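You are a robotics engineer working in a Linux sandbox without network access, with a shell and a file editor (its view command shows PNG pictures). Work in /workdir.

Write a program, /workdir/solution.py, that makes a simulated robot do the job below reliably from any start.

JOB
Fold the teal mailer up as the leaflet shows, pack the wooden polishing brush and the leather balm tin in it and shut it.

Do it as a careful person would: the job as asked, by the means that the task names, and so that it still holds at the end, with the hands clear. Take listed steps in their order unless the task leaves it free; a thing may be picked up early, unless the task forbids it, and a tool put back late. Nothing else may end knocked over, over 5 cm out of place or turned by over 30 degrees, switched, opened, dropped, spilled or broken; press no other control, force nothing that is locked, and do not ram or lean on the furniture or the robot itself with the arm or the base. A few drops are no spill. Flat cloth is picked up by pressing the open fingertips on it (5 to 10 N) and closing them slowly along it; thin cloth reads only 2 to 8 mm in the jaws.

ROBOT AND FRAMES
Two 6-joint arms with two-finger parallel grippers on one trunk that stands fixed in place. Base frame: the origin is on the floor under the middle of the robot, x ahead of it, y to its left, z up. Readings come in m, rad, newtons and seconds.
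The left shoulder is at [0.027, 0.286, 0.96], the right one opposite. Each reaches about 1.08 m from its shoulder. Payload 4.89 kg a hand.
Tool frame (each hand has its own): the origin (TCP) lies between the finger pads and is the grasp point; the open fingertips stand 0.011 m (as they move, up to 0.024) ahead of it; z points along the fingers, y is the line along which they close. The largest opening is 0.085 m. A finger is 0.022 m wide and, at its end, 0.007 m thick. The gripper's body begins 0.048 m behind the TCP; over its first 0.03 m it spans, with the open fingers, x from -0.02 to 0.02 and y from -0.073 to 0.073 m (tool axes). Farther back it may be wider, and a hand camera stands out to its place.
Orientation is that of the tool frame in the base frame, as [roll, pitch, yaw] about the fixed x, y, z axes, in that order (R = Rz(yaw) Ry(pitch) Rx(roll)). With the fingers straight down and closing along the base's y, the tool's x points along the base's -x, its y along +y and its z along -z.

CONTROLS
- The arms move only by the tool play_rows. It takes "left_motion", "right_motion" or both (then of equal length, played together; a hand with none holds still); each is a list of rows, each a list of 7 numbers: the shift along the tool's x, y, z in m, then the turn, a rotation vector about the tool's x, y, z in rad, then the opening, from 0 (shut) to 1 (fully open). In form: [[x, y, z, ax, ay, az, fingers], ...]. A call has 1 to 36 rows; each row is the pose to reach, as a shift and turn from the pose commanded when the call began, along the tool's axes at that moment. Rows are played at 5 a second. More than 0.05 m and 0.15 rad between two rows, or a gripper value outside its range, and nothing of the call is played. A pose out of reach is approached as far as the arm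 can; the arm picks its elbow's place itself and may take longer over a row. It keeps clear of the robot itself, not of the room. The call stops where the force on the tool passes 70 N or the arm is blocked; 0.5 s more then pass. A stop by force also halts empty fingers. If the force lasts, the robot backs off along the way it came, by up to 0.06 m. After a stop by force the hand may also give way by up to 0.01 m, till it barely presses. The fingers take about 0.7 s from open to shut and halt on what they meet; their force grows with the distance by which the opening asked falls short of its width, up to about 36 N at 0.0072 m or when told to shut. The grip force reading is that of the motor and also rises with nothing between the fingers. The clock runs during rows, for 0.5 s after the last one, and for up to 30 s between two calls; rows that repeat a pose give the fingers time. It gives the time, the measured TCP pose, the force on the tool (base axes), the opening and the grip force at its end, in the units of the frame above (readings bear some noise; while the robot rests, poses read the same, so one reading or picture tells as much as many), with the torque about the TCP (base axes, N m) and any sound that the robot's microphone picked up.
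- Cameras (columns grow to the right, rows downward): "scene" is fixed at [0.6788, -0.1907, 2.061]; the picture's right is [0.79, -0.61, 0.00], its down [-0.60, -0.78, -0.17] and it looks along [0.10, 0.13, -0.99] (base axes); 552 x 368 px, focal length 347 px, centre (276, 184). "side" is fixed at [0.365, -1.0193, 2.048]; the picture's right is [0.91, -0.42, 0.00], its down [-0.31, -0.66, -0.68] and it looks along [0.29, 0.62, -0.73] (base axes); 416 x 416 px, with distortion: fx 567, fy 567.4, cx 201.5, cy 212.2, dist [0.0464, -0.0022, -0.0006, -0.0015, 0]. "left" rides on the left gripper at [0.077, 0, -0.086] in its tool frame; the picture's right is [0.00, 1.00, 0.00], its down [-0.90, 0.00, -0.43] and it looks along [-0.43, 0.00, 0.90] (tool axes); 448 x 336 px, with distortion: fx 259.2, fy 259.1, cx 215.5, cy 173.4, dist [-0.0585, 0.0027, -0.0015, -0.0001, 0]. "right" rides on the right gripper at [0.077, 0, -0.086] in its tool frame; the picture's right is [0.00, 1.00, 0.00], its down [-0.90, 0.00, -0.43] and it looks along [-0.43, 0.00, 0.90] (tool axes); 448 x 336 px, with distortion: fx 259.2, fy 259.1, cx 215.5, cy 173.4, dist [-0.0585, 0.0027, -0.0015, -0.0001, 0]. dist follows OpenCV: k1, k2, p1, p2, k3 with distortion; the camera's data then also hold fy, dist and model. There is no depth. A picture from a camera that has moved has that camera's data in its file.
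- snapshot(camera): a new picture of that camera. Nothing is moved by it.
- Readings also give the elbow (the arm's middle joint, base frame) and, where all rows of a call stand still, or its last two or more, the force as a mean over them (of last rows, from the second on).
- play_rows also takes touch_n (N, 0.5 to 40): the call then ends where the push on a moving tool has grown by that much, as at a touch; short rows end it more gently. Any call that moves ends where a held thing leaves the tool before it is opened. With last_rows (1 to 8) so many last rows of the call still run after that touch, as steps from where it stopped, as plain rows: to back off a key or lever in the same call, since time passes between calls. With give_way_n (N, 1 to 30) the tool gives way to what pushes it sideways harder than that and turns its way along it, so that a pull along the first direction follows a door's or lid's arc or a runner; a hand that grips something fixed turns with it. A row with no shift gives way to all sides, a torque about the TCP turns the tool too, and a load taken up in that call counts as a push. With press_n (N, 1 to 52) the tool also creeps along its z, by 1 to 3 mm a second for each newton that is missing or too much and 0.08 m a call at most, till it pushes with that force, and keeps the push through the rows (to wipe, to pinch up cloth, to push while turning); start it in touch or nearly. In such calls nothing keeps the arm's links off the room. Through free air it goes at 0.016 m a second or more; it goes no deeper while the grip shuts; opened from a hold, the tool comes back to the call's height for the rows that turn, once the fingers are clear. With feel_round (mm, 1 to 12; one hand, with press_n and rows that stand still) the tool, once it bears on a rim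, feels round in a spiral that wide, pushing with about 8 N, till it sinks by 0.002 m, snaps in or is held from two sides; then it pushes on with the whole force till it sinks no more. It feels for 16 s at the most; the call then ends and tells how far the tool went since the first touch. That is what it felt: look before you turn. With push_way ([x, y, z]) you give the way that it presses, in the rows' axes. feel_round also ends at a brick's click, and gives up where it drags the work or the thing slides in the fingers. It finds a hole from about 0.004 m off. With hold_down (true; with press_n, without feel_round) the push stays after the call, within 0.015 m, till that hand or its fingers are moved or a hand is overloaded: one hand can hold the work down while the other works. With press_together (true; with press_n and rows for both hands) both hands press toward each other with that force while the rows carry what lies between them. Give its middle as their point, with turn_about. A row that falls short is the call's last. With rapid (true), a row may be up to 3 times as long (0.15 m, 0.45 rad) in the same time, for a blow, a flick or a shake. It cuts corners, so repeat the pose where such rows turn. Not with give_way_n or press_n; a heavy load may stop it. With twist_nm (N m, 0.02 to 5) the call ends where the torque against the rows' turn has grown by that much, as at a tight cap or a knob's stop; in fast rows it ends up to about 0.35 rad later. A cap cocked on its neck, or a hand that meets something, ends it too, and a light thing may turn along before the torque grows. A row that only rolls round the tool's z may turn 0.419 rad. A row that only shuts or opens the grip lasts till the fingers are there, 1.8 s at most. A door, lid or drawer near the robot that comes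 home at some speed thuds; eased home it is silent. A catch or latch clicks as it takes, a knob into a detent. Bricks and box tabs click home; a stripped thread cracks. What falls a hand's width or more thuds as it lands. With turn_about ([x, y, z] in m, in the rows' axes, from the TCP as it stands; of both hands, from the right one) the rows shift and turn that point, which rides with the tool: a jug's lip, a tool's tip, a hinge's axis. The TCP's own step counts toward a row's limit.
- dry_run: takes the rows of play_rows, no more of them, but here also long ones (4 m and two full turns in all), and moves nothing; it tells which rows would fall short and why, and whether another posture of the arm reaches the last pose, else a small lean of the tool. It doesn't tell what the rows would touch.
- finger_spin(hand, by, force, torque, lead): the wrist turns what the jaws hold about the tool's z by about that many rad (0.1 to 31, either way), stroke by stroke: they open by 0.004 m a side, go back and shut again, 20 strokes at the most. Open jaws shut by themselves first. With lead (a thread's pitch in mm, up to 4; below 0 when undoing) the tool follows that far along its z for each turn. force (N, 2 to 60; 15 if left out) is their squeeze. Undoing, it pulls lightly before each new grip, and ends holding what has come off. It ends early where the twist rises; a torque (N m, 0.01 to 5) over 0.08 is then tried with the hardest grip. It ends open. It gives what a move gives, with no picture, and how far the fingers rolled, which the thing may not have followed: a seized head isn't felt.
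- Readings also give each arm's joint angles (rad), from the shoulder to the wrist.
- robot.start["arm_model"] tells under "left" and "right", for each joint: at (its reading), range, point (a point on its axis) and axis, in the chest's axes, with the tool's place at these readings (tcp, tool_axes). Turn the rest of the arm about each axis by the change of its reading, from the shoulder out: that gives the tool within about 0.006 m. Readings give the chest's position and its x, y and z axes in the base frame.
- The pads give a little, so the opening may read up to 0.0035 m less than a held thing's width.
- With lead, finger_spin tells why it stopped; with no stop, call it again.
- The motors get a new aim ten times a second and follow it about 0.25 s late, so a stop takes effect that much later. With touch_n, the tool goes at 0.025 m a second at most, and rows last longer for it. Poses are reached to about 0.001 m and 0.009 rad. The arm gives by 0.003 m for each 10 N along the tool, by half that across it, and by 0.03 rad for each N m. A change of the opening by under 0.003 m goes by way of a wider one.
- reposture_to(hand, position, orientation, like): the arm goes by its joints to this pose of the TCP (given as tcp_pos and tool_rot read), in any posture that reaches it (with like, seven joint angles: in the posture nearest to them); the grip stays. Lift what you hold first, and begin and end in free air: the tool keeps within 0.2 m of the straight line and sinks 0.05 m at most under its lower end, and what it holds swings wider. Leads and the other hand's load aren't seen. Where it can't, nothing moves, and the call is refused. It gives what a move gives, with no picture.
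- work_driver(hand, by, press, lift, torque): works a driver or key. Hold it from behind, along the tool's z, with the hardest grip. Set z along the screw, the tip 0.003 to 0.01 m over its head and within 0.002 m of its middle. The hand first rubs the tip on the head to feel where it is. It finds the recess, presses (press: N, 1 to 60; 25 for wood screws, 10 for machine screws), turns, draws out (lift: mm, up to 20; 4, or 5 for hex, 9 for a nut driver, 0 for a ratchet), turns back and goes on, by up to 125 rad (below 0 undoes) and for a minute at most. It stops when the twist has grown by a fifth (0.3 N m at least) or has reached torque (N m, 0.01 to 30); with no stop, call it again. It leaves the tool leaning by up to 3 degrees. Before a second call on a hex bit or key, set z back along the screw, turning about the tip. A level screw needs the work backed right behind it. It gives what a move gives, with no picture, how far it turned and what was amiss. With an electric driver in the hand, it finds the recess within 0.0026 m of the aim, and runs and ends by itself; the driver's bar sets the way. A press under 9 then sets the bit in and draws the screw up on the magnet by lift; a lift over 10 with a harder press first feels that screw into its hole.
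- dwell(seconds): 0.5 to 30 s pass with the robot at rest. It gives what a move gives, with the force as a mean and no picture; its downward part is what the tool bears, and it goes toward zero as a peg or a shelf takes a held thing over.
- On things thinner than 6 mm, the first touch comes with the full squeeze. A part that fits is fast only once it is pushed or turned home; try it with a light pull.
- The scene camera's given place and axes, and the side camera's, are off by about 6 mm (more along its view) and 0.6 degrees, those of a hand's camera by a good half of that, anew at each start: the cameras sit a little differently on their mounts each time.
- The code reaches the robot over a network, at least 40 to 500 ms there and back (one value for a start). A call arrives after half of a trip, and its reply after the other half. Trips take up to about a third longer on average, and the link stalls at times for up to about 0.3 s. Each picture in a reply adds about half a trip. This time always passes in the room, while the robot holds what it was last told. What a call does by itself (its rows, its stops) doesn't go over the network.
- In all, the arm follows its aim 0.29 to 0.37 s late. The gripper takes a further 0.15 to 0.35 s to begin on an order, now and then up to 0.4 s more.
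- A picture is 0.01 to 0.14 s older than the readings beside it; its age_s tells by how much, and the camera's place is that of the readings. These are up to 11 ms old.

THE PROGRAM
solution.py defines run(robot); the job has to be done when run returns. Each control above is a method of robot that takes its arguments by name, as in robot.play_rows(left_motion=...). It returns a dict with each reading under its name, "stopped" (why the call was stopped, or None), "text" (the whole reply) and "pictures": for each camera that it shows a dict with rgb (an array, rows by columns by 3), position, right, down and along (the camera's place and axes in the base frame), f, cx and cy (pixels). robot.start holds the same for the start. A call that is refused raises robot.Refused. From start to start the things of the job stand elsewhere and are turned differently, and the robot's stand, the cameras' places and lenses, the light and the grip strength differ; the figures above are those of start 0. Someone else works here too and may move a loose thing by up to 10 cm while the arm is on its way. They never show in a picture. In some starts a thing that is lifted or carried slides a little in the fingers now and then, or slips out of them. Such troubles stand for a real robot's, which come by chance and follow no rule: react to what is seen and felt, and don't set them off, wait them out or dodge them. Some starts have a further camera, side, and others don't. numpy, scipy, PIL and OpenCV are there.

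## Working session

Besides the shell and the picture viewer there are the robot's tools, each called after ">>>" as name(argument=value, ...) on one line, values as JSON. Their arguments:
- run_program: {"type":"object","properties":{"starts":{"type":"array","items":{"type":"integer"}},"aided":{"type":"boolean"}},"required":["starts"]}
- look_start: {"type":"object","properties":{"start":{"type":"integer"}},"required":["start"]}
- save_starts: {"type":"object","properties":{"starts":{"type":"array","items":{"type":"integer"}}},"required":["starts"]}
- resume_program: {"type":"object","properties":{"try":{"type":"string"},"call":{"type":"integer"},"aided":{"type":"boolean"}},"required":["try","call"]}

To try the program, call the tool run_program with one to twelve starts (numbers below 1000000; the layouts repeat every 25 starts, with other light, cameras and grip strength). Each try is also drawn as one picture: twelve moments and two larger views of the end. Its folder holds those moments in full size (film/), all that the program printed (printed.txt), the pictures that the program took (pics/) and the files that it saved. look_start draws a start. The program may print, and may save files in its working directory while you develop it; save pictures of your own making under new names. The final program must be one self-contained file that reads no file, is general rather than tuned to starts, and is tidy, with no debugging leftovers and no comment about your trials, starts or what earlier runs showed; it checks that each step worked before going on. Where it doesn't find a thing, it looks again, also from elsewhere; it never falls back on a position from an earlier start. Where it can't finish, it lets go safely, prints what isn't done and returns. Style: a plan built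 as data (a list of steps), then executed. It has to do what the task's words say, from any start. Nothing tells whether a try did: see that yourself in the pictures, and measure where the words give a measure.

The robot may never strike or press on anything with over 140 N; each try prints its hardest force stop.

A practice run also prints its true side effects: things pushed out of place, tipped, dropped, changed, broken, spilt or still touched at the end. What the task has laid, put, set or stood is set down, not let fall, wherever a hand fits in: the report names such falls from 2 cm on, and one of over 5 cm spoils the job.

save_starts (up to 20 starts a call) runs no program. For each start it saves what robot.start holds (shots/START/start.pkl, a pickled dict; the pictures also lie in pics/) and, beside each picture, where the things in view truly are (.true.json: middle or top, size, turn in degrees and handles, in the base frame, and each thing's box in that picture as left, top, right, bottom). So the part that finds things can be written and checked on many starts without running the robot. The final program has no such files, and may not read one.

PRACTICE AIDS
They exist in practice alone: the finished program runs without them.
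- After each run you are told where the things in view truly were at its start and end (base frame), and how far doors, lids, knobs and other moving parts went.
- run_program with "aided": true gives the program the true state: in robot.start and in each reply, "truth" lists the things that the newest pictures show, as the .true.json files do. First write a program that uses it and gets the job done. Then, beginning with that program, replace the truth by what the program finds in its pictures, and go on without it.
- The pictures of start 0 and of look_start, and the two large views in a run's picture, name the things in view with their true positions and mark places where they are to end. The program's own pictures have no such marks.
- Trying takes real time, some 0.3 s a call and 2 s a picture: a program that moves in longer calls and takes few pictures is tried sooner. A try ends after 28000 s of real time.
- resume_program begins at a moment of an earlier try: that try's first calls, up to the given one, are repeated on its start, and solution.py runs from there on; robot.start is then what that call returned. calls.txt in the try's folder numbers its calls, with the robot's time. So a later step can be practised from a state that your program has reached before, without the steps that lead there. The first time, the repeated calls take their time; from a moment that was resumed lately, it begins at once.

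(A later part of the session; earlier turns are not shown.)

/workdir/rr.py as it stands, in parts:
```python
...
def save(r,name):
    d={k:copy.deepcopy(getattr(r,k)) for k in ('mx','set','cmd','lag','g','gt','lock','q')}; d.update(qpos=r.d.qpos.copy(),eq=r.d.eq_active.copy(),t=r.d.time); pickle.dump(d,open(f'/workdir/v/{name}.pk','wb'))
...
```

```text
truly, parts that move: teal mailer left inner wall turns from 90 (shut) to 0 (open) degrees: 0 at the start, 0 to 110.1 on the way, 87.3 at the end; teal mailer left wall top turns from 90 (shut) to 0 (open) degrees: 0 at the start, 0 to 94.2 on the way, 92 at the end; teal mailer right inner wall turns from 90 (shut) to 0 (open) degrees: 0 at the start, 0 to 108.5 on the way, 87.2 at the end; teal mailer right wall top turns from 90 (shut) to 0 (open) degrees: 0 at the start, 0 to 98.7 on the way, 92.1 at the end; teal mailer right front ear turns from 90 (shut) to 0 (open) degrees: 0 at the start, -1.7 to 156.1 on the way, 89.5 at the end; teal mailer right outer wall turns from 90 (shut) to 0 (open) degrees: 0 at the start, 0 to 90.4 on the way, 89.6 at the end; teal mailer left front ear turns from 90 (shut) to 0 (open) degrees: 0 at the start, -1.7 to 156.2 on the way, 89.5 at the end; teal mailer left outer wall turns from 90 (shut) to 0 (open) degrees: 0 at the start, -0.2 to 96.9 on the way, 89.6 at the end
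The mailer is folded, packed and shut.

start 149: the program ran to its end; ended at 417 s after 214 calls; force stops 0; side effects: none; picture: runs/057_start149/film.png
truly, at the start (base frame, m): teal mailer middle [0.751, 0.011, 0.821], turned -65.0 degrees; wooden polishing brush middle [0.831, -0.369, 0.834], turned -54.0 degrees; teal mailer inside top [0.755, 0.012, 0.823], turned -65.0 degrees; leather balm tin middle [0.779, 0.269, 0.832], turned -75.0 degrees; teal mailer left front ear middle [0.611, 0.088, 0.821], turned to -0.0 degrees (shut 90.0, open 0.0); teal mailer left inner wall middle [0.665, 0.196, 0.821], turned to 0.0 degrees (shut 90.0, open 0.0); teal mailer left wall top middle [0.679, 0.165, 0.821], turned to 0.0 degrees (shut 90.0, open 0.0); teal mailer left outer wall middle [0.694, 0.133, 0.821], turned to 0.0 degrees (shut 90.0, open 0.0); teal mailer front wall middle [0.665, -0.029, 0.821], turned to 0.0 degrees (shut 90.0, open 0.0); teal mailer left back ear middle [0.782, 0.167, 0.821], turned to 0.0 degrees (shut 90.0, open 0.0); teal mailer right front ear middle [0.72, -0.146, 0.821], turned to -0.0 degrees (shut 90.0, open 0.0); teal mailer back wall middle [0.838, 0.051, 0.821], turned to -0.0 degrees (shut 90.0, open 0.0); teal mailer left lid wing middle [0.875, 0.196, 0.821], turned to 0.0 degrees (shut 90.0, open 0.0); teal mailer right outer wall middle [0.808, -0.112, 0.821], turned to 0.0 degrees (shut 90.0, open 0.0); teal mailer right wall top middle [0.823, -0.143, 0.821], turned to 0.0 degrees (shut 90.0, open 0.0); teal mailer right inner wall middle [0.837, -0.175, 0.821], turned to 0.0 degrees (shut 90.0, open 0.0)
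truly, at the end (base frame, m): teal mailer middle [0.673, -0.042, 0.821], turned -89.0 degrees; wooden polishing brush middle [0.677, -0.018, 0.837], turned -37.0 degrees; teal mailer inside top [0.677, -0.042, 0.823], turned -89.0 degrees; leather balm tin middle [0.698, -0.079, 0.835], turned -110.0 degrees; teal mailer left wall top middle [0.672, 0.058, 0.884], turned to 91.1 degrees (shut 90.0, open 0.0); teal mailer right wall top middle [0.675, -0.142, 0.884], turned to 92.6 degrees (shut 90.0, open 0.0); teal mailer left front ear middle [0.635, 0.058, 0.853], turned to 89.5 degrees (shut 90.0, open 0.0); teal mailer right front ear middle [0.638, -0.142, 0.853], turned to 89.5 degrees (shut 90.0, open 0.0); teal mailer left lid wing middle [0.672, 0.048, 0.859], turned to 94.9 degrees (shut 90.0, open 0.0); teal mailer right lid wing middle [0.674, -0.132, 0.859], turned to 95.0 degrees (shut 90.0, open 0.0); teal mailer left outer wall middle [0.672, 0.062, 0.853], turned to 89.6 degrees (shut 90.0, open 0.0); teal mailer left inner wall middle [0.672, 0.054, 0.853], turned to 88.3 degrees (shut 90.0, open 0.0); teal mailer right outer wall middle [0.675, -0.145, 0.853], turned to 89.6 degrees (shut 90.0, open 0.0); teal mailer lid middle [0.674, -0.042, 0.882], turned to 90.9 degrees (shut 90.0, open 0.0); teal mailer right inner wall middle [0.675, -0.138, 0.853], turned to 86.8 degrees (shut 90.0, open 0.0); teal mailer front wall middle [0.608, -0.043, 0.853], turned to 87.0 degrees (shut 90.0, open 0.0)
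truly, parts that move: teal mailer left front ear turns from 90 (shut) to 0 (open) degrees: -0 at the start, -3 to 154.8 on the way, 89.5 at the end; teal mailer left inner wall turns from 90 (shut) to 0 (open) degrees: 0 at the start, 0 to 109.8 on the way, 88.3 at the end; teal mailer left wall top turns from 90 (shut) to 0 (open) degrees: 0 at the start, 0 to 94.2 on the way, 91.1 at the end; teal mailer left outer wall turns from 90 (shut) to 0 (open) degrees: 0 at the start, -0.1 to 96.3 on the way, 89.6 at the end; teal mailer front wall turns from 90 (shut) to 0 (open) degrees: 0 at the start, -4.1 to 136 on the way, 87 at the end; teal mailer left back ear turns from 90 (shut) to 0 (open) degrees: 0 at the start, -3.1 to 150.3 on the way, 89.6 at the end; teal mailer right front ear turns from 90 (shut) to 0 (open) degrees: -0 at the start, -3 to 154.9 on the way, 89.5 at the end; teal mailer back wall turns from 90 (shut) to 0 (open) degrees: -0 at the start, -0.9 to 136 on the way, 91.2 at the end
The mailer is folded, packed and shut.

start 150: the program ran to its end; ended at 443 s after 211 calls; force stops 0; side effects: none; picture: runs/057_start150/film.png
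truly, at the start (base frame, m): teal mailer middle [0.723, -0.018, 0.821], turned -75.0 degrees; wooden polishing brush middle [0.771, -0.364, 0.834], turned -119.0 degrees; teal mailer inside top [0.726, -0.017, 0.823], turned -75.0 degrees; leather balm tin middle [0.752, 0.274, 0.832], turned -93.0 degrees; teal mailer left inner wall middle [0.671, 0.179, 0.821], turned to 0.0 degrees (shut 90.0, open 0.0); teal mailer right front ear middle [0.664, -0.166, 0.821], turned to -0.0 degrees (shut 90.0, open 0.0); teal mailer left wall top middle [0.68, 0.146, 0.821], turned to 0.0 degrees (shut 90.0, open 0.0); teal mailer left outer wall middle [0.688, 0.113, 0.821], turned to 0.0 degrees (shut 90.0, open 0.0); teal mailer left front ear middle [0.599, 0.083, 0.821], turned to -0.0 degrees (shut 90.0, open 0.0); teal mailer right inner wall middle [0.774, -0.216, 0.821], turned to 0.0 degrees (shut 90.0, open 0.0); teal mailer right wall top middle [0.766, -0.182, 0.821], turned to 0.0 degrees (shut 90.0, open 0.0); teal mailer right outer wall middle [0.757, -0.149, 0.821], turned to 0.0 degrees (shut 90.0, open 0.0); teal mailer left back ear middle [0.781, 0.13, 0.821], turned to 0.0 degrees (shut 90.0, open 0.0); teal mailer front wall middle [0.63, -0.042, 0.821], turned to 0.0 degrees (shut 90.0, open 0.0); teal mailer left lid wing middle [0.878, 0.142, 0.821], turned to 0.0 degrees (shut 90.0, open 0.0)
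truly, at the end (base frame, m): teal mailer middle [0.676, -0.04, 0.821], turned -89.0 degrees; wooden polishing brush middle [0.679, -0.014, 0.837], turned -37.0 degrees; teal mailer inside top [0.68, -0.04, 0.823], turned -89.0 degrees; leather balm tin middle [0.7, -0.075, 0.835], turned -128.0 degrees; teal mailer left wall top middle [0.675, 0.06, 0.884], turned to 91.1 degrees (shut 90.0, open 0.0); teal mailer right wall top middle [0.678, -0.14, 0.884], turned to 92.1 degrees (shut 90.0, open 0.0); teal mailer left front ear middle [0.638, 0.06, 0.853], turned to 89.5 degrees (shut 90.0, open 0.0); teal mailer right front ear middle [0.641, -0.141, 0.853], turned to 89.5 degrees (shut 90.0, open 0.0); teal mailer left lid wing middle [0.675, 0.05, 0.859], turned to 95.5 degrees (shut 90.0, open 0.0); teal mailer right lid wing middle [0.677, -0.13, 0.859], turned to 95.7 degrees (shut 90.0, open 0.0); teal mailer left outer wall middle [0.675, 0.063, 0.853], turned to 89.6 degrees (shut 90.0, open 0.0); teal mailer left inner wall middle [0.675, 0.056, 0.853], turned to 88.2 degrees (shut 90.0, open 0.0); teal mailer right outer wall middle [0.678, -0.144, 0.853], turned to 89.6 degrees (shut 90.0, open 0.0); teal mailer lid middle [0.676, -0.04, 0.882], turned to 90.9 degrees (shut 90.0, open 0.0); teal mailer right inner wall middle [0.677, -0.136, 0.853], turned to 87.3 degrees (shut 90.0, open 0.0); teal mailer front wall middle [0.61, -0.041, 0.853], turned to 86.8 degrees (shut 90.0, open 0.0)
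truly, parts that move: teal mailer left inner wall turns from 90 (shut) to 0 (open) degrees: 0 at the start, 0 to 109.7 on the way, 88.2 at the end; teal mailer right front ear turns from 90 (shut) to 0 (open) degrees: -0 at the start, -1.6 to 151.8 on the way, 89.5 at the end; teal mailer left wall top turns from 90 (shut) to 0 (open) degrees: 0 at the start, 0 to 94.2 on the way, 91.1 at the end; teal mailer left outer wall turns from 90 (shut) to 0 (open) degrees: 0 at the start, -0.2 to 96.5 on the way, 89.6 at the end; teal mailer left front ear turns from 90 (shut) to 0 (open) degrees: -0 at the start, -1.6 to 157 on the way, 89.5 at the end; teal mailer right inner wall turns from 90 (shut) to 0 (open) degrees: 0 at the start, 0 to 110 on the way, 87.3 at the end; teal mailer right wall top turns from 90 (shut) to 0 (open) degrees: 0 at the start, 0 to 98.3 on the way, 92.1 at the end; teal mailer right outer wall turns from 90 (shut) to 0 (open) degrees: 0 at the start, 0 to 90.4 on the way, 89.6 at the end
The mailer is folded, packed and shut.

start 151: the program ran to its end; ended at 444 s after 214 calls; force stops 0; side effects: none; picture: runs/057_start151/film.png
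truly, at the start (base frame, m): teal mailer middle [0.76, -0.09, 0.821], turned -103.0 degrees; wooden polishing brush middle [0.844, -0.354, 0.834], turned -106.0 degrees; teal mailer inside top [0.764, -0.091, 0.823], turned -103.0 degrees; leather balm tin middle [0.8, 0.32, 0.832], turned -95.0 degrees; teal mailer left front ear middle [0.698, 0.057, 0.821], turned to -0.0 degrees (shut 90.0, open 0.0); teal mailer front wall middle [0.667, -0.068, 0.821], turned to 0.0 degrees (shut 90.0, open 0.0); teal mailer left inner wall middle [0.807, 0.108, 0.821], turned to 0.0 degrees (shut 90.0, open 0.0); teal mailer left wall top middle [0.799, 0.075, 0.821], turned to 0.0 degrees (shut 90.0, open 0.0); teal mailer left outer wall middle [0.791, 0.041, 0.821], turned to 0.0 degrees (shut 90.0, open 0.0); yellow polishing cloth middle [0.741, -0.625, 0.842]; blue polishing cloth middle [0.739, -0.803, 0.844]
truly, at the end (base frame, m): teal mailer middle [0.673, -0.042, 0.821], turned -89.0 degrees; wooden polishing brush middle [0.677, -0.014, 0.837], turned -38.0 degrees; teal mailer inside top [0.677, -0.042, 0.823], turned -89.0 degrees; leather balm tin middle [0.696, -0.08, 0.835], turned -131.0 degrees; teal mailer right wall top middle [0.674, -0.142, 0.884], turned to 92.8 degrees (shut 90.0, open 0.0); teal mailer left wall top middle [0.672, 0.059, 0.884], turned to 91.9 degrees (shut 90.0, open 0.0); teal mailer right front ear middle [0.637, -0.142, 0.853], turned to 89.5 degrees (shut 90.0, open 0.0); teal mailer left front ear middle [0.635, 0.058, 0.853], turned to 89.5 degrees (shut 90.0, open 0.0); teal mailer right lid wing middle [0.674, -0.131, 0.859], turned to 95.3 degrees (shut 90.0, open 0.0); teal mailer right outer wall middle [0.674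, -0.145, 0.853], turned to 89.6 degrees (shut 90.0, open 0.0); teal mailer right inner wall middle [0.674, -0.138, 0.853], turned to 86.5 degrees (shut 90.0, open 0.0); teal mailer lid middle [0.673, -0.042, 0.882], turned to 90.9 degrees (shut 90.0, open 0.0); teal mailer left lid wing middle [0.672, 0.048, 0.859], turned to 94.8 degrees (shut 90.0, open 0.0); teal mailer left outer wall middle [0.672, 0.062, 0.853], turned to 89.6 degrees (shut 90.0, open 0.0); teal mailer left inner wall middle [0.672, 0.055, 0.853], turned to 87.5 degrees (shut 90.0, open 0.0); teal mailer front wall middle [0.608, -0.042, 0.853], turned to 87.1 degrees (shut 90.0, open 0.0)
truly, parts that move: teal mailer left front ear turns from 90 (shut) to 0 (open) degrees: -0 at the start, -4.5 to 155.1 on the way, 89.5 at the end; teal mailer front wall turns from 90 (shut) to 0 (open) degrees: 0 at the start, -4.4 to 136.9 on the way, 87.1 at the end; teal mailer left inner wall turns from 90 (shut) to 0 (open) degrees: 0 at the start, 0 to 110.8 on the way, 87.5 at the end; teal mailer left wall top turns from 90 (shut) to 0 (open) degrees: 0 at the start, 0 to 94.8 on the way, 91.9 at the end; teal mailer left outer wall turns from 90 (shut) to 0 (open) degrees: 0 at the start, 0 to 96.2 on the way, 89.6 at the end; teal mailer right outer wall turns from 90 (shut) to 0 (open) degrees: 0 at the start, 0 to 90.4 on the way, 89.6 at the end; teal mailer right back ear turns from 90 (shut) to 0 (open) degrees: 0 at the start, -1.2 to 150.7 on the way, 89.6 at the end; teal mailer right wall top turns from 90 (shut) to 0 (open) degrees: 0 at the start, 0 to 98.3 on the way, 92.8 at the end
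The mailer is folded, packed and shut.

start 152: the program ran to its end; ended at 386 s after 209 calls; force stops 0; side effects: none; picture: runs/057_start152/film.png
truly, at the start (base frame, m): teal mailer middle [0.729, -0.076, 0.821], turned -67.0 degrees; wooden polishing brush middle [0.838, -0.345, 0.834], turned -69.0 degrees; teal mailer inside top [0.732, -0.075, 0.823], turned -67.0 degrees; leather balm tin middle [0.783, 0.265, 0.832], turned -68.0 degrees; teal mailer right front ear middle [0.693, -0.232, 0.821], turned to -0.0 degrees (shut 90.0, open 0.0); teal mailer left inner wall middle [0.648, 0.111, 0.821], turned to 0.0 degrees (shut 90.0, open 0.0); teal mailer left wall top middle [0.662, 0.08, 0.821], turned to 0.0 degrees (shut 90.0, open 0.0); teal mailer right inner wall middle [0.809, -0.264, 0.821], turned to 0.0 degrees (shut 90.0, open 0.0); teal mailer right wall top middle [0.795, -0.233, 0.821], turned to 0.0 degrees (shut 90.0, open 0.0); teal mailer right outer wall middle [0.782, -0.201, 0.821], turned to 0.0 degrees (shut 90.0, open 0.0); teal mailer front wall middle [0.641, -0.114, 0.821], turned to 0.0 degrees (shut 90.0, open 0.0); teal mailer left outer wall middle [0.675, 0.048, 0.821], turned to 0.0 degrees (shut 90.0, open 0.0); teal mailer left front ear middle [0.591, 0.005, 0.821], turned to -0.0 degrees (shut 90.0, open 0.0); teal mailer left back ear middle [0.764, 0.079, 0.821], turned to 0.0 degrees (shut 90.0, open 0.0); yellow polishing cloth middle [0.741, -0.625, 0.842]; teal mailer left lid wing middle [0.858, 0.105, 0.821], turned to 0.0 degrees (shut 90.0, open 0.0)
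truly, at the end (base frame, m): teal mailer middle [0.673, -0.04, 0.821], turned -89.0 degrees; wooden polishing brush middle [0.675, -0.018, 0.837], turned -36.0 degrees; teal mailer inside top [0.677, -0.04, 0.823], turned -89.0 degrees; leather balm tin middle [0.699, -0.077, 0.835], turned -102.0 degrees; teal mailer left wall top middle [0.671, 0.06, 0.884], turned to 91.8 degrees (shut 90.0, open 0.0); teal mailer right wall top middle [0.675, -0.14, 0.884], turned to 92.5 degrees (shut 90.0, open 0.0); teal mailer left front ear middle [0.635, 0.059, 0.853], turned to 89.5 degrees (shut 90.0, open 0.0); teal mailer right front ear middle [0.638, -0.141, 0.853], turned to 89.5 degrees (shut 90.0, open 0.0); teal mailer left lid wing middle [0.671, 0.05, 0.859], turned to 94.7 degrees (shut 90.0, open 0.0); teal mailer right lid wing middle [0.675, -0.13, 0.859], turned to 94.9 degrees (shut 90.0, open 0.0); teal mailer left outer wall middle [0.671, 0.063, 0.853], turned to 89.6 degrees (shut 90.0, open 0.0); teal mailer left inner wall middle [0.671, 0.056, 0.853], turned to 87.5 degrees (shut 90.0, open 0.0); teal mailer lid middle [0.673, -0.04, 0.882], turned to 90.9 degrees (shut 90.0, open 0.0); teal mailer right outer wall middle [0.675, -0.144, 0.853], turned to 89.6 degrees (shut 90.0, open 0.0); teal mailer right inner wall middle [0.675, -0.137, 0.853], turned to 86.8 degrees (shut 90.0, open 0.0); teal mailer front wall middle [0.608, -0.041, 0.853], turned to 87.1 degrees (shut 90.0, open 0.0)
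truly, parts that move: teal mailer right front ear turns from 90 (shut) to 0 (open) degrees: -0 at the start, -2.4 to 154.7 on the way, 89.5 at the end; teal mailer left inner wall turns from 90 (shut) to 0 (open) degrees: 0 at the start, 0 to 106.4 on the way, 87.5 at the end; teal mailer left wall top turns from 90 (shut) to 0 (open) degrees: 0 at the start, 0 to 94.5 on the way, 91.8 at the end; teal mailer right inner wall turns from 90 (shut) to 0 (open) degrees: 0 at the start, 0 to 109.5 on the way, 86.8 at the end; teal mailer right wall top turns from 90 (shut) to 0 (open) degrees: 0 at the start, 0 to 98.6 on the way, 92.5 at the end; teal mailer right outer wall turns from 90 (shut) to 0 (open) degrees: 0 at the start, 0 to 90.4 on the way, 89.6 at the end; teal mailer front wall turns from 90 (shut) to 0 (open) degrees: 0 at the start, -4.2 to 135.6 on the way, 87.1 at the end; teal mailer left outer wall turns from 90 (shut) to 0 (open) degrees: 0 at the start, -0.1 to 96.5 on the way, 89.6 at the end
The mailer is folded, packed and shut.

start 153: the program ran to its end; ended at 403 s after 209 calls; force stops 0; side effects: none; picture: runs/057_start153/film.png
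truly, at the start (base frame, m): teal mailer middle [0.746, -0.016, 0.821], turned -118.0 degrees; wooden polishing brush middle [0.742, -0.357, 0.834], turned -74.0 degrees; teal mailer inside top [0.75, -0.018, 0.823], turned -118.0 degrees; leather balm tin middle [0.774, 0.289, 0.832], turned -94.0 degrees; teal mailer right inner wall middle [0.65, -0.196, 0.821], turned to 0.0 degrees (shut 90.0, open 0.0); teal mailer right wall top middle [0.666, -0.166, 0.821], turned to 0.0 degrees (shut 90.0, open 0.0); teal mailer right outer wall middle [0.682, -0.135, 0.821], turned to 0.0 degrees (shut 90.0, open 0.0); teal mailer left front ear middle [0.724, 0.142, 0.821], turned to -0.0 degrees (shut 90.0, open 0.0); teal mailer right back ear middle [0.768, -0.174, 0.821], turned to 0.0 degrees (shut 90.0, open 0.0); teal mailer front wall middle [0.662, 0.029, 0.821], turned to 0.0 degrees (shut 90.0, open 0.0); teal mailer right front ear middle [0.602, -0.085, 0.821], turned to -0.0 degrees (shut 90.0, open 0.0); teal mailer right lid wing middle [0.86, -0.208, 0.821], turned to 0.0 degrees (shut 90.0, open 0.0)
truly, at the end (base frame, m): teal mailer middle [0.677, -0.041, 0.821], turned -89.0 degrees; wooden polishing brush middle [0.68, -0.02, 0.837], turned -37.0 degrees; teal mailer inside top [0.681, -0.041, 0.823], turned -89.0 degrees; leather balm tin middle [0.704, -0.08, 0.835], turned -128.0 degrees; teal mailer left wall top middle [0.675, 0.059, 0.884], turned to 91.1 degrees (shut 90.0, open 0.0); teal mailer right wall top middle [0.679, -0.141, 0.884], turned to 92.8 degrees (shut 90.0, open 0.0); teal mailer left front ear middle [0.638, 0.058, 0.853], turned to 89.5 degrees (shut 90.0, open 0.0); teal mailer right front ear middle [0.642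, -0.142, 0.853], turned to 89.5 degrees (shut 90.0, open 0.0); teal mailer left lid wing middle [0.675, 0.049, 0.859], turned to 95.0 degrees (shut 90.0, open 0.0); teal mailer right lid wing middle [0.679, -0.131, 0.859], turned to 95.0 degrees (shut 90.0, open 0.0); teal mailer left outer wall middle [0.675, 0.062, 0.853], turned to 89.6 degrees (shut 90.0, open 0.0); teal mailer left inner wall middle [0.675, 0.055, 0.853], turned to 88.3 degrees (shut 90.0, open 0.0); teal mailer right outer wall middle [0.679, -0.145, 0.853], turned to 89.6 degrees (shut 90.0, open 0.0); teal mailer lid middle [0.677, -0.041, 0.882], turned to 90.9 degrees (shut 90.0, open 0.0); teal mailer right inner wall middle [0.679, -0.138, 0.853], turned to 86.6 degrees (shut 90.0, open 0.0); teal mailer front wall middle [0.611, -0.043, 0.853], turned to 86.7 degrees (shut 90.0, open 0.0)
truly, parts that move: teal mailer right inner wall turns from 90 (shut) to 0 (open) degrees: 0 at the start, 0 to 109.9 on the way, 86.6 at the end; teal mailer right wall top turns from 90 (shut) to 0 (open) degrees: 0 at the start, 0 to 98.5 on the way, 92.8 at the end; teal mailer right outer wall turns from 90 (shut) to 0 (open) degrees: 0 at the start, 0 to 90.4 on the way, 89.6 at the end; teal mailer left front ear turns from 90 (shut) to 0 (open) degrees: -0 at the start, -1.3 to 155.4 on the way, 89.5 at the end; teal mailer right back ear turns from 90 (shut) to 0 (open) degrees: 0 at the start, -0.8 to 150.1 on the way, 89.6 at the end; teal mailer front wall turns from 90 (shut) to 0 (open) degrees: 0 at the start, -4.5 to 134.9 on the way, 86.7 at the end; teal mailer right front ear turns from 90 (shut) to 0 (open) degrees: -0 at the start, -1.3 to 153.3 on the way, 89.5 at the end; teal mailer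 right lid wing turns from 90 (shut) to 0 (open) degrees: 0 at the start, -0.7 to 172 on the way, 95 at the end
The mailer is folded, packed and shut.

start 154: the program ran to its end; ended at 435 s after 209 calls; force stops 0; side effects: none; picture: runs/057_start154/film.png
truly, at the start (base frame, m): teal mailer middle [0.751, 0.0, 0.821], turned -109.0 degrees; wooden polishing brush middle [0.768, -0.357, 0.834], turned -111.0 degrees; teal mailer inside top [0.755, -0.001, 0.823], turned -109.0 degrees; leather balm tin middle [0.798, 0.313, 0.832], turned -97.0 degrees; teal mailer right inner wall middle [0.683, -0.192, 0.821], turned to 0.0 degrees (shut 90.0, open 0.0); teal mailer right wall top middle [0.694, -0.16, 0.821], turned to 0.0 degrees (shut 90.0, open 0.0); teal mailer right outer wall middle [0.706, -0.127, 0.821], turned to 0.0 degrees (shut 90.0, open 0.0); teal mailer right front ear middle [0.619, -0.09, 0.821], turned to -0.0 degrees (shut 90.0, open 0.0); teal mailer right back ear middle [0.797, -0.152, 0.821], turned to 0.0 degrees (shut 90.0, open 0.0); teal mailer right lid wing middle [0.892, -0.172, 0.821], turned to 0.0 degrees (shut 90.0, open 0.0); teal mailer front wall middle [0.661, 0.032, 0.821], turned to 0.0 degrees (shut 90.0, open 0.0); yellow polishing cloth middle [0.741, -0.625, 0.842]; lace drawer middle [0.76, -0.217, 0.686], slid to 0.0 (shut 0.0, open 0.36); teal mailer back wall middle [0.841, -0.032, 0.821], turned to -0.0 degrees (shut 90.0, open 0.0)
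truly, at the end (base frame, m): teal mailer middle [0.676, -0.043, 0.821], turned -90.0 degrees; wooden polishing brush middle [0.68, -0.02, 0.837], turned -37.0 degrees; teal mailer inside top [0.68, -0.043, 0.823], turned -90.0 degrees; leather balm tin middle [0.7, -0.081, 0.835], turned -133.0 degrees; teal mailer left wall top middle [0.675, 0.057, 0.884], turned to 92.4 degrees (shut 90.0, open 0.0); teal mailer right wall top middle [0.677, -0.143, 0.884], turned to 92.7 degrees (shut 90.0, open 0.0); teal mailer left front ear middle [0.639, 0.057, 0.852], turned to 89.6 degrees (shut 90.0, open 0.0); teal mailer right front ear middle [0.641, -0.144, 0.852], turned to 89.6 degrees (shut 90.0, open 0.0); teal mailer left lid wing middle [0.675, 0.047, 0.859], turned to 95.4 degrees (shut 90.0, open 0.0); teal mailer left outer wall middle [0.675, 0.06, 0.853], turned to 89.6 degrees (shut 90.0, open 0.0); teal mailer left inner wall middle [0.675, 0.053, 0.853], turned to 87.0 degrees (shut 90.0, open 0.0); teal mailer right lid wing middle [0.676, -0.133, 0.859], turned to 95.5 degrees (shut 90.0, open 0.0); teal mailer lid middle [0.676, -0.043, 0.882], turned to 90.9 degrees (shut 90.0, open 0.0); teal mailer right outer wall middle [0.677, -0.147, 0.853], turned to 89.6 degrees (shut 90.0, open 0.0); teal mailer right inner wall middle [0.676, -0.14, 0.853], turned to 86.7 degrees (shut 90.0, open 0.0); teal mailer front wall middle [0.611, -0.044, 0.853], turned to 89.1 degrees (shut 90.0, open 0.0)
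truly, parts that move: teal mailer right inner wall turns from 90 (shut) to 0 (open) degrees: 0 at the start, 0 to 109.3 on the way, 86.7 at the end; teal mailer right wall top turns from 90 (shut) to 0 (open) degrees: 0 at the start, 0 to 99 on the way, 92.7 at the end; teal mailer right outer wall turns from 90 (shut) to 0 (open) degrees: 0 at the start, 0 to 90.4 on the way, 89.6 at the end; teal mailer right front ear turns from 90 (shut) to 0 (open) degrees: -0 at the start, -2.5 to 154.2 on the way, 89.6 at the end; teal mailer right back ear turns from 90 (shut) to 0 (open) degrees: 0 at the start, -1 to 150.8 on the way, 89.6 at the end; teal mailer right lid wing turns from 90 (shut) to 0 (open) degrees: 0 at the start, -0.6 to 172 on the way, 95.5 at the end; teal mailer front wall turns from 90 (shut) to 0 (open) degrees: 0 at the start, -4.4 to 135.7 on the way, 89.1 at the end; lace drawer slides from 0 (shut) to 360 (open) mm: 0 at the start, 0 to 0 on the way, 0 at the end
The mailer is folded, packed and shut.

start 155: the program ran to its end; ended at 409 s after 212 calls; force stops 0; side effects: none; picture: runs/057_start155/film.png
truly, at the start (base frame, m): teal mailer middle [0.735, 0.01, 0.821], turned -54.0 degrees; wooden polishing brush middle [0.822, -0.365, 0.834], turned -117.0 degrees; teal mailer inside top [0.738, 0.012, 0.823], turned -54.0 degrees; leather balm tin middle [0.796, 0.32, 0.832], turned -118.0 degrees; teal mailer left inner wall middle [0.616, 0.176, 0.821], turned to 0.0 degrees (shut 90.0, open 0.0); teal mailer left wall top middle [0.636, 0.148, 0.821], turned to 0.0 degrees (shut 90.0, open 0.0); teal mailer left outer wall middle [0.657, 0.119, 0.821], turned to 0.0 degrees (shut 90.0, open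 0.0); teal mailer left front ear middle [0.584, 0.059, 0.821], turned to -0.0 degrees (shut 90.0, open 0.0); teal mailer left back ear middle [0.737, 0.169, 0.821], turned to 0.0 degrees (shut 90.0, open 0.0); teal mailer left lid wing middle [0.823, 0.214, 0.821], turned to 0.0 degrees (shut 90.0, open 0.0); teal mailer front wall middle [0.658, -0.046, 0.821], turned to 0.0 degrees (shut 90.0, open 0.0); teal mailer back wall middle [0.813, 0.065, 0.821], turned to -0.0 degrees (shut 90.0, open 0.0); teal mailer lid middle [0.889, 0.12, 0.821], turned to -0.0 degrees (shut 90.0, open 0.0); yellow polishing cloth middle [0.741, -0.625, 0.842]
truly, at the end (base frame, m): teal mailer middle [0.674, -0.04, 0.821], turned -90.0 degrees; wooden polishing brush middle [0.677, -0.018, 0.837], turned -37.0 degrees; teal mailer inside top [0.678, -0.04, 0.823], turned -90.0 degrees; leather balm tin middle [0.701, -0.078, 0.835], turned -153.0 degrees; teal mailer left wall top middle [0.673, 0.06, 0.884], turned to 91.9 degrees (shut 90.0, open 0.0); teal mailer right wall top middle [0.674, -0.14, 0.884], turned to 92.0 degrees (shut 90.0, open 0.0); teal mailer left front ear middle [0.637, 0.06, 0.852], turned to 89.6 degrees (shut 90.0, open 0.0); teal mailer right front ear middle [0.638, -0.14, 0.852], turned to 89.6 degrees (shut 90.0, open 0.0); teal mailer left lid wing middle [0.673, 0.051, 0.859], turned to 94.1 degrees (shut 90.0, open 0.0); teal mailer right lid wing middle [0.674, -0.13, 0.859], turned to 94.8 degrees (shut 90.0, open 0.0); teal mailer left outer wall middle [0.673, 0.064, 0.853], turned to 89.6 degrees (shut 90.0, open 0.0); teal mailer left inner wall middle [0.673, 0.057, 0.853], turned to 87.4 degrees (shut 90.0, open 0.0); teal mailer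 lid middle [0.674, -0.04, 0.882], turned to 90.9 degrees (shut 90.0, open 0.0); teal mailer right outer wall middle [0.674, -0.143, 0.853], turned to 89.6 degrees (shut 90.0, open 0.0); teal mailer right inner wall middle [0.674, -0.136, 0.853], turned to 87.4 degrees (shut 90.0, open 0.0); teal mailer front wall middle [0.609, -0.04, 0.853], turned to 88.9 degrees (shut 90.0, open 0.0)
truly, parts that move: teal mailer left inner wall turns from 90 (shut) to 0 (open) degrees: 0 at the start, 0 to 110.1 on the way, 87.4 at the end; teal mailer left wall top turns from 90 (shut) to 0 (open) degrees: 0 at the start, 0 to 94.2 on the way, 91.9 at the end; teal mailer left outer wall turns from 90 (shut) to 0 (open) degrees: 0 at the start, 0 to 96.2 on the way, 89.6 at the end; teal mailer left front ear turns from 90 (shut) to 0 (open) degrees: -0 at the start, -2.8 to 154.7 on the way, 89.6 at the end; teal mailer left back ear turns from 90 (shut) to 0 (open) degrees: 0 at the start, -3.3 to 150.9 on the way, 89.6 at the end; teal mailer left lid wing turns from 90 (shut) to 0 (open) degrees: 0 at the start, 0 to 171.5 on the way, 94.1 at the end; teal mailer front wall turns from 90 (shut) to 0 (open) degrees: 0 at the start, -4.1 to 135.9 on the way, 88.9 at the end; teal mailer back wall turns from 90 (shut) to 0 (open) degrees: -0 at the start, -1 to 136.2 on the way, 91.2 at the end
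The mailer is folded, packed and shut.

start 156: the program ran to its end; ended at 494 s after 216 calls; force stops 0; side effects: none; picture: runs/057_start156/film.png
truly, at the start (base frame, m): teal mailer middle [0.759, 0.015, 0.821], turned -89.0 degrees; wooden polishing brush middle [0.847, -0.346, 0.834], turned -66.0 degrees; teal mailer inside top [0.763, 0.015, 0.823], turned -89.0 degrees; leather balm tin middle [0.776, 0.309, 0.832], turned -77.0 degrees; teal mailer left front ear middle [0.662, 0.141, 0.821], turned to -0.0 degrees (shut 90.0, open 0.0); teal mailer left inner wall middle [0.755, 0.219, 0.821], turned to 0.0 degrees (shut 90.0, open 0.0); teal mailer left wall top middle [0.756, 0.185, 0.821], turned to 0.0 degrees (shut 90.0, open 0.0); teal mailer left outer wall middle [0.756, 0.15, 0.821], turned to 0.0 degrees (shut 90.0, open 0.0); yellow polishing cloth middle [0.741, -0.625, 0.842]; teal mailer front wall middle [0.664, 0.013, 0.821], turned to 0.0 degrees (shut 90.0, open 0.0)
truly, at the end (base frame, m): teal mailer middle [0.671, -0.037, 0.821], turned -89.0 degrees; wooden polishing brush middle [0.674, -0.014, 0.837], turned -37.0 degrees; teal mailer inside top [0.675, -0.037, 0.823], turned -89.0 degrees; leather balm tin middle [0.694, -0.074, 0.835], turned -113.0 degrees; teal mailer left wall top middle [0.67, 0.063, 0.884], turned to 91.6 degrees (shut 90.0, open 0.0); teal mailer right wall top middle [0.672, -0.138, 0.884], turned to 92.4 degrees (shut 90.0, open 0.0); teal mailer left front ear middle [0.633, 0.062, 0.853], turned to 89.5 degrees (shut 90.0, open 0.0); teal mailer right front ear middle [0.635, -0.138, 0.853], turned to 89.5 degrees (shut 90.0, open 0.0); teal mailer left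 lid wing middle [0.67, 0.052, 0.859], turned to 95.6 degrees (shut 90.0, open 0.0); teal mailer right lid wing middle [0.671, -0.127, 0.859], turned to 95.4 degrees (shut 90.0, open 0.0); teal mailer left outer wall middle [0.67, 0.066, 0.853], turned to 89.6 degrees (shut 90.0, open 0.0); teal mailer lid middle [0.671, -0.037, 0.882], turned to 90.9 degrees (shut 90.0, open 0.0); teal mailer left inner wall middle [0.67, 0.059, 0.853], turned to 87.7 degrees (shut 90.0, open 0.0); teal mailer right outer wall middle [0.672, -0.141, 0.853], turned to 89.6 degrees (shut 90.0, open 0.0); teal mailer right inner wall middle [0.672, -0.134, 0.853], turned to 86.9 degrees (shut 90.0, open 0.0); teal mailer front wall middle [0.605, -0.038, 0.853], turned to 87.5 degrees (shut 90.0, open 0.0)
truly, parts that move: teal mailer left front ear turns from 90 (shut) to 0 (open) degrees: -0 at the start, -2.6 to 155.8 on the way, 89.5 at the end; teal mailer left inner wall turns from 90 (shut) to 0 (open) degrees: 0 at the start, 0 to 110.7 on the way, 87.7 at the end; teal mailer left wall top turns from 90 (shut) to 0 (open) degrees: 0 at the start, 0 to 94.6 on the way, 91.6 at the end; teal mailer left outer wall turns from 90 (shut) to 0 (open) degrees: 0 at the start, 0 to 96.8 on the way, 89.6 at the end; teal mailer front wall turns from 90 (shut) to 0 (open) degrees: 0 at the start, -4 to 135.7 on the way, 87.5 at the end; teal mailer right outer wall turns from 90 (shut) to 0 (open) degrees: 0 at the start, 0 to 90.4 on the way, 89.6 at the end; teal mailer right wall top turns from 90 (shut) to 0 (open) degrees: 0 at the start, 0 to 98.5 on the way, 92.4 at the end; teal mailer right front ear turns from 90 (shut) to 0 (open) degrees: -0 at the start, -2.6 to 156 on the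 way, 89.5 at the end
The mailer is folded, packed and shut.

start 157: the program ran to its end; ended at 467 s after 211 calls; force stops 0; side effects: none; picture: runs/057_start157/film.png
truly, at the start (base frame, m): teal mailer middle [0.747, -0.087, 0.821], turned -89.0 degrees; wooden polishing brush middle [0.773, -0.383, 0.834], turned -62.0 degrees; teal mailer inside top [0.751, -0.087, 0.823], turned -89.0 degrees; leather balm tin middle [0.792, 0.314, 0.832], turned -100.0 degrees; teal mailer right front ear middle [0.656, -0.217, 0.821], turned to -0.0 degrees (shut 90.0, open 0.0); teal mailer right inner wall middle [0.751, -0.291, 0.821], turned to 0.0 degrees (shut 90.0, open 0.0); teal mailer right wall top middle [0.751, -0.257, 0.821], turned to 0.0 degrees (shut 90.0, open 0.0); teal mailer right outer wall middle [0.75, -0.222, 0.821], turned to 0.0 degrees (shut 90.0, open 0.0); teal mailer front wall middle [0.652, -0.089, 0.821], turned to 0.0 degrees (shut 90.0, open 0.0); teal mailer left front ear middle [0.65, 0.04, 0.821], turned to -0.0 degrees (shut 90.0, open 0.0); teal mailer left inner wall middle [0.743, 0.117, 0.821], turned to 0.0 degrees (shut 90.0, open 0.0); teal mailer left wall top middle [0.744, 0.083, 0.821], turned to 0.0 degrees (shut 90.0, open 0.0); teal mailer left outer wall middle [0.745, 0.048, 0.821], turned to 0.0 degrees (shut 90.0, open 0.0); teal mailer right back ear middle [0.844, -0.213, 0.821], turned to 0.0 degrees (shut 90.0, open 0.0); teal mailer back wall middle [0.843, -0.085, 0.821], turned to -0.0 degrees (shut 90.0, open 0.0); teal mailer left back ear middle [0.839, 0.044, 0.821], turned to 0.0 degrees (shut 90.0, open 0.0)
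truly, at the end (base frame, m): teal mailer middle [0.674, -0.04, 0.821], turned -90.0 degrees; wooden polishing brush middle [0.678, -0.017, 0.837], turned -38.0 degrees; teal mailer inside top [0.678, -0.04, 0.823], turned -90.0 degrees; leather balm tin middle [0.699, -0.079, 0.835], turned -135.0 degrees; teal mailer right wall top middle [0.675, -0.14, 0.884], turned to 91.9 degrees (shut 90.0, open 0.0); teal mailer left wall top middle [0.673, 0.06, 0.884], turned to 92.7 degrees (shut 90.0, open 0.0); teal mailer right front ear middle [0.639, -0.14, 0.852], turned to 89.6 degrees (shut 90.0, open 0.0); teal mailer left front ear middle [0.637, 0.06, 0.852], turned to 89.6 degrees (shut 90.0, open 0.0); teal mailer right lid wing middle [0.674, -0.13, 0.859], turned to 94.0 degrees (shut 90.0, open 0.0); teal mailer left lid wing middle [0.673, 0.05, 0.859], turned to 95.4 degrees (shut 90.0, open 0.0); teal mailer right outer wall middle [0.675, -0.143, 0.853], turned to 89.6 degrees (shut 90.0, open 0.0); teal mailer left outer wall middle [0.673, 0.064, 0.853], turned to 89.6 degrees (shut 90.0, open 0.0); teal mailer right inner wall middle [0.675, -0.136, 0.853], turned to 87.5 degrees (shut 90.0, open 0.0); teal mailer left inner wall middle [0.673, 0.057, 0.853], turned to 86.6 degrees (shut 90.0, open 0.0); teal mailer lid middle [0.674, -0.04, 0.882], turned to 90.9 degrees (shut 90.0, open 0.0); teal mailer front wall middle [0.609, -0.04, 0.853], turned to 88.5 degrees (shut 90.0, open 0.0)
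truly, parts that move: teal mailer right front ear turns from 90 (shut) to 0 (open) degrees: -0 at the start, -2.2 to 156.3 on the way, 89.6 at the end; teal mailer right inner wall turns from 90 (shut) to 0 (open) degrees: 0 at the start, 0 to 109.5 on the way, 87.5 at the end; teal mailer right wall top turns from 90 (shut) to 0 (open) degrees: 0 at the start, 0 to 98.4 on the way, 91.9 at the end; teal mailer right outer wall turns from 90 (shut) to 0 (open) degrees: 0 at the start, 0 to 90.4 on the way, 89.6 at the end; teal mailer front wall turns from 90 (shut) to 0 (open) degrees: 0 at the start, -4.1 to 135.5 on the way, 88.5 at the end; teal mailer left front ear turns from 90 (shut) to 0 (open) degrees: -0 at the start, -2.2 to 155.7 on the way, 89.6 at the end; teal mailer left inner wall turns from 90 (shut) to 0 (open) degrees: 0 at the start, 0 to 109.9 on the way, 86.6 at the end; teal mailer left wall top turns from 90 (shut) to 0 (open) degrees: 0 at the start, 0 to 98 on the way, 92.7 at the end
The mailer is folded, packed and shut.
```

```bash
cd /workdir && cat > ends.py <<'E'
import sys,glob
from PIL import Image,ImageDraw
ds=sorted(glob.glob(f'runs/{sys.argv[1]}_start*'))
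W=Image.new('RGB',(1280,300*((len(ds)+3)//4)))
for k,d in enumerate(ds):
    f=sorted(glob.glob(d+'/pics/*_left.png'))[-1]
    im=Image.open(f).resize((320,240),Image.LANCZOS); W.paste(im,(320*(k%4),300*(k//4)+20))
    ImageDraw.Draw(W).text((320*(k%4)+4,300*(k//4)+4),d[-8:]+' '+f.split('/')[-1])
W.save('v/ends.png')
E
python3 ends.py 057; ls runs/057_start146/pics | tail -12
```

```text
221_left.json
221_left.png
222_right.json
222_right.png
236_left.json
236_left.png
237_right.json
237_right.png
239_left.json
239_left.png
240_right.json
240_right.png
```

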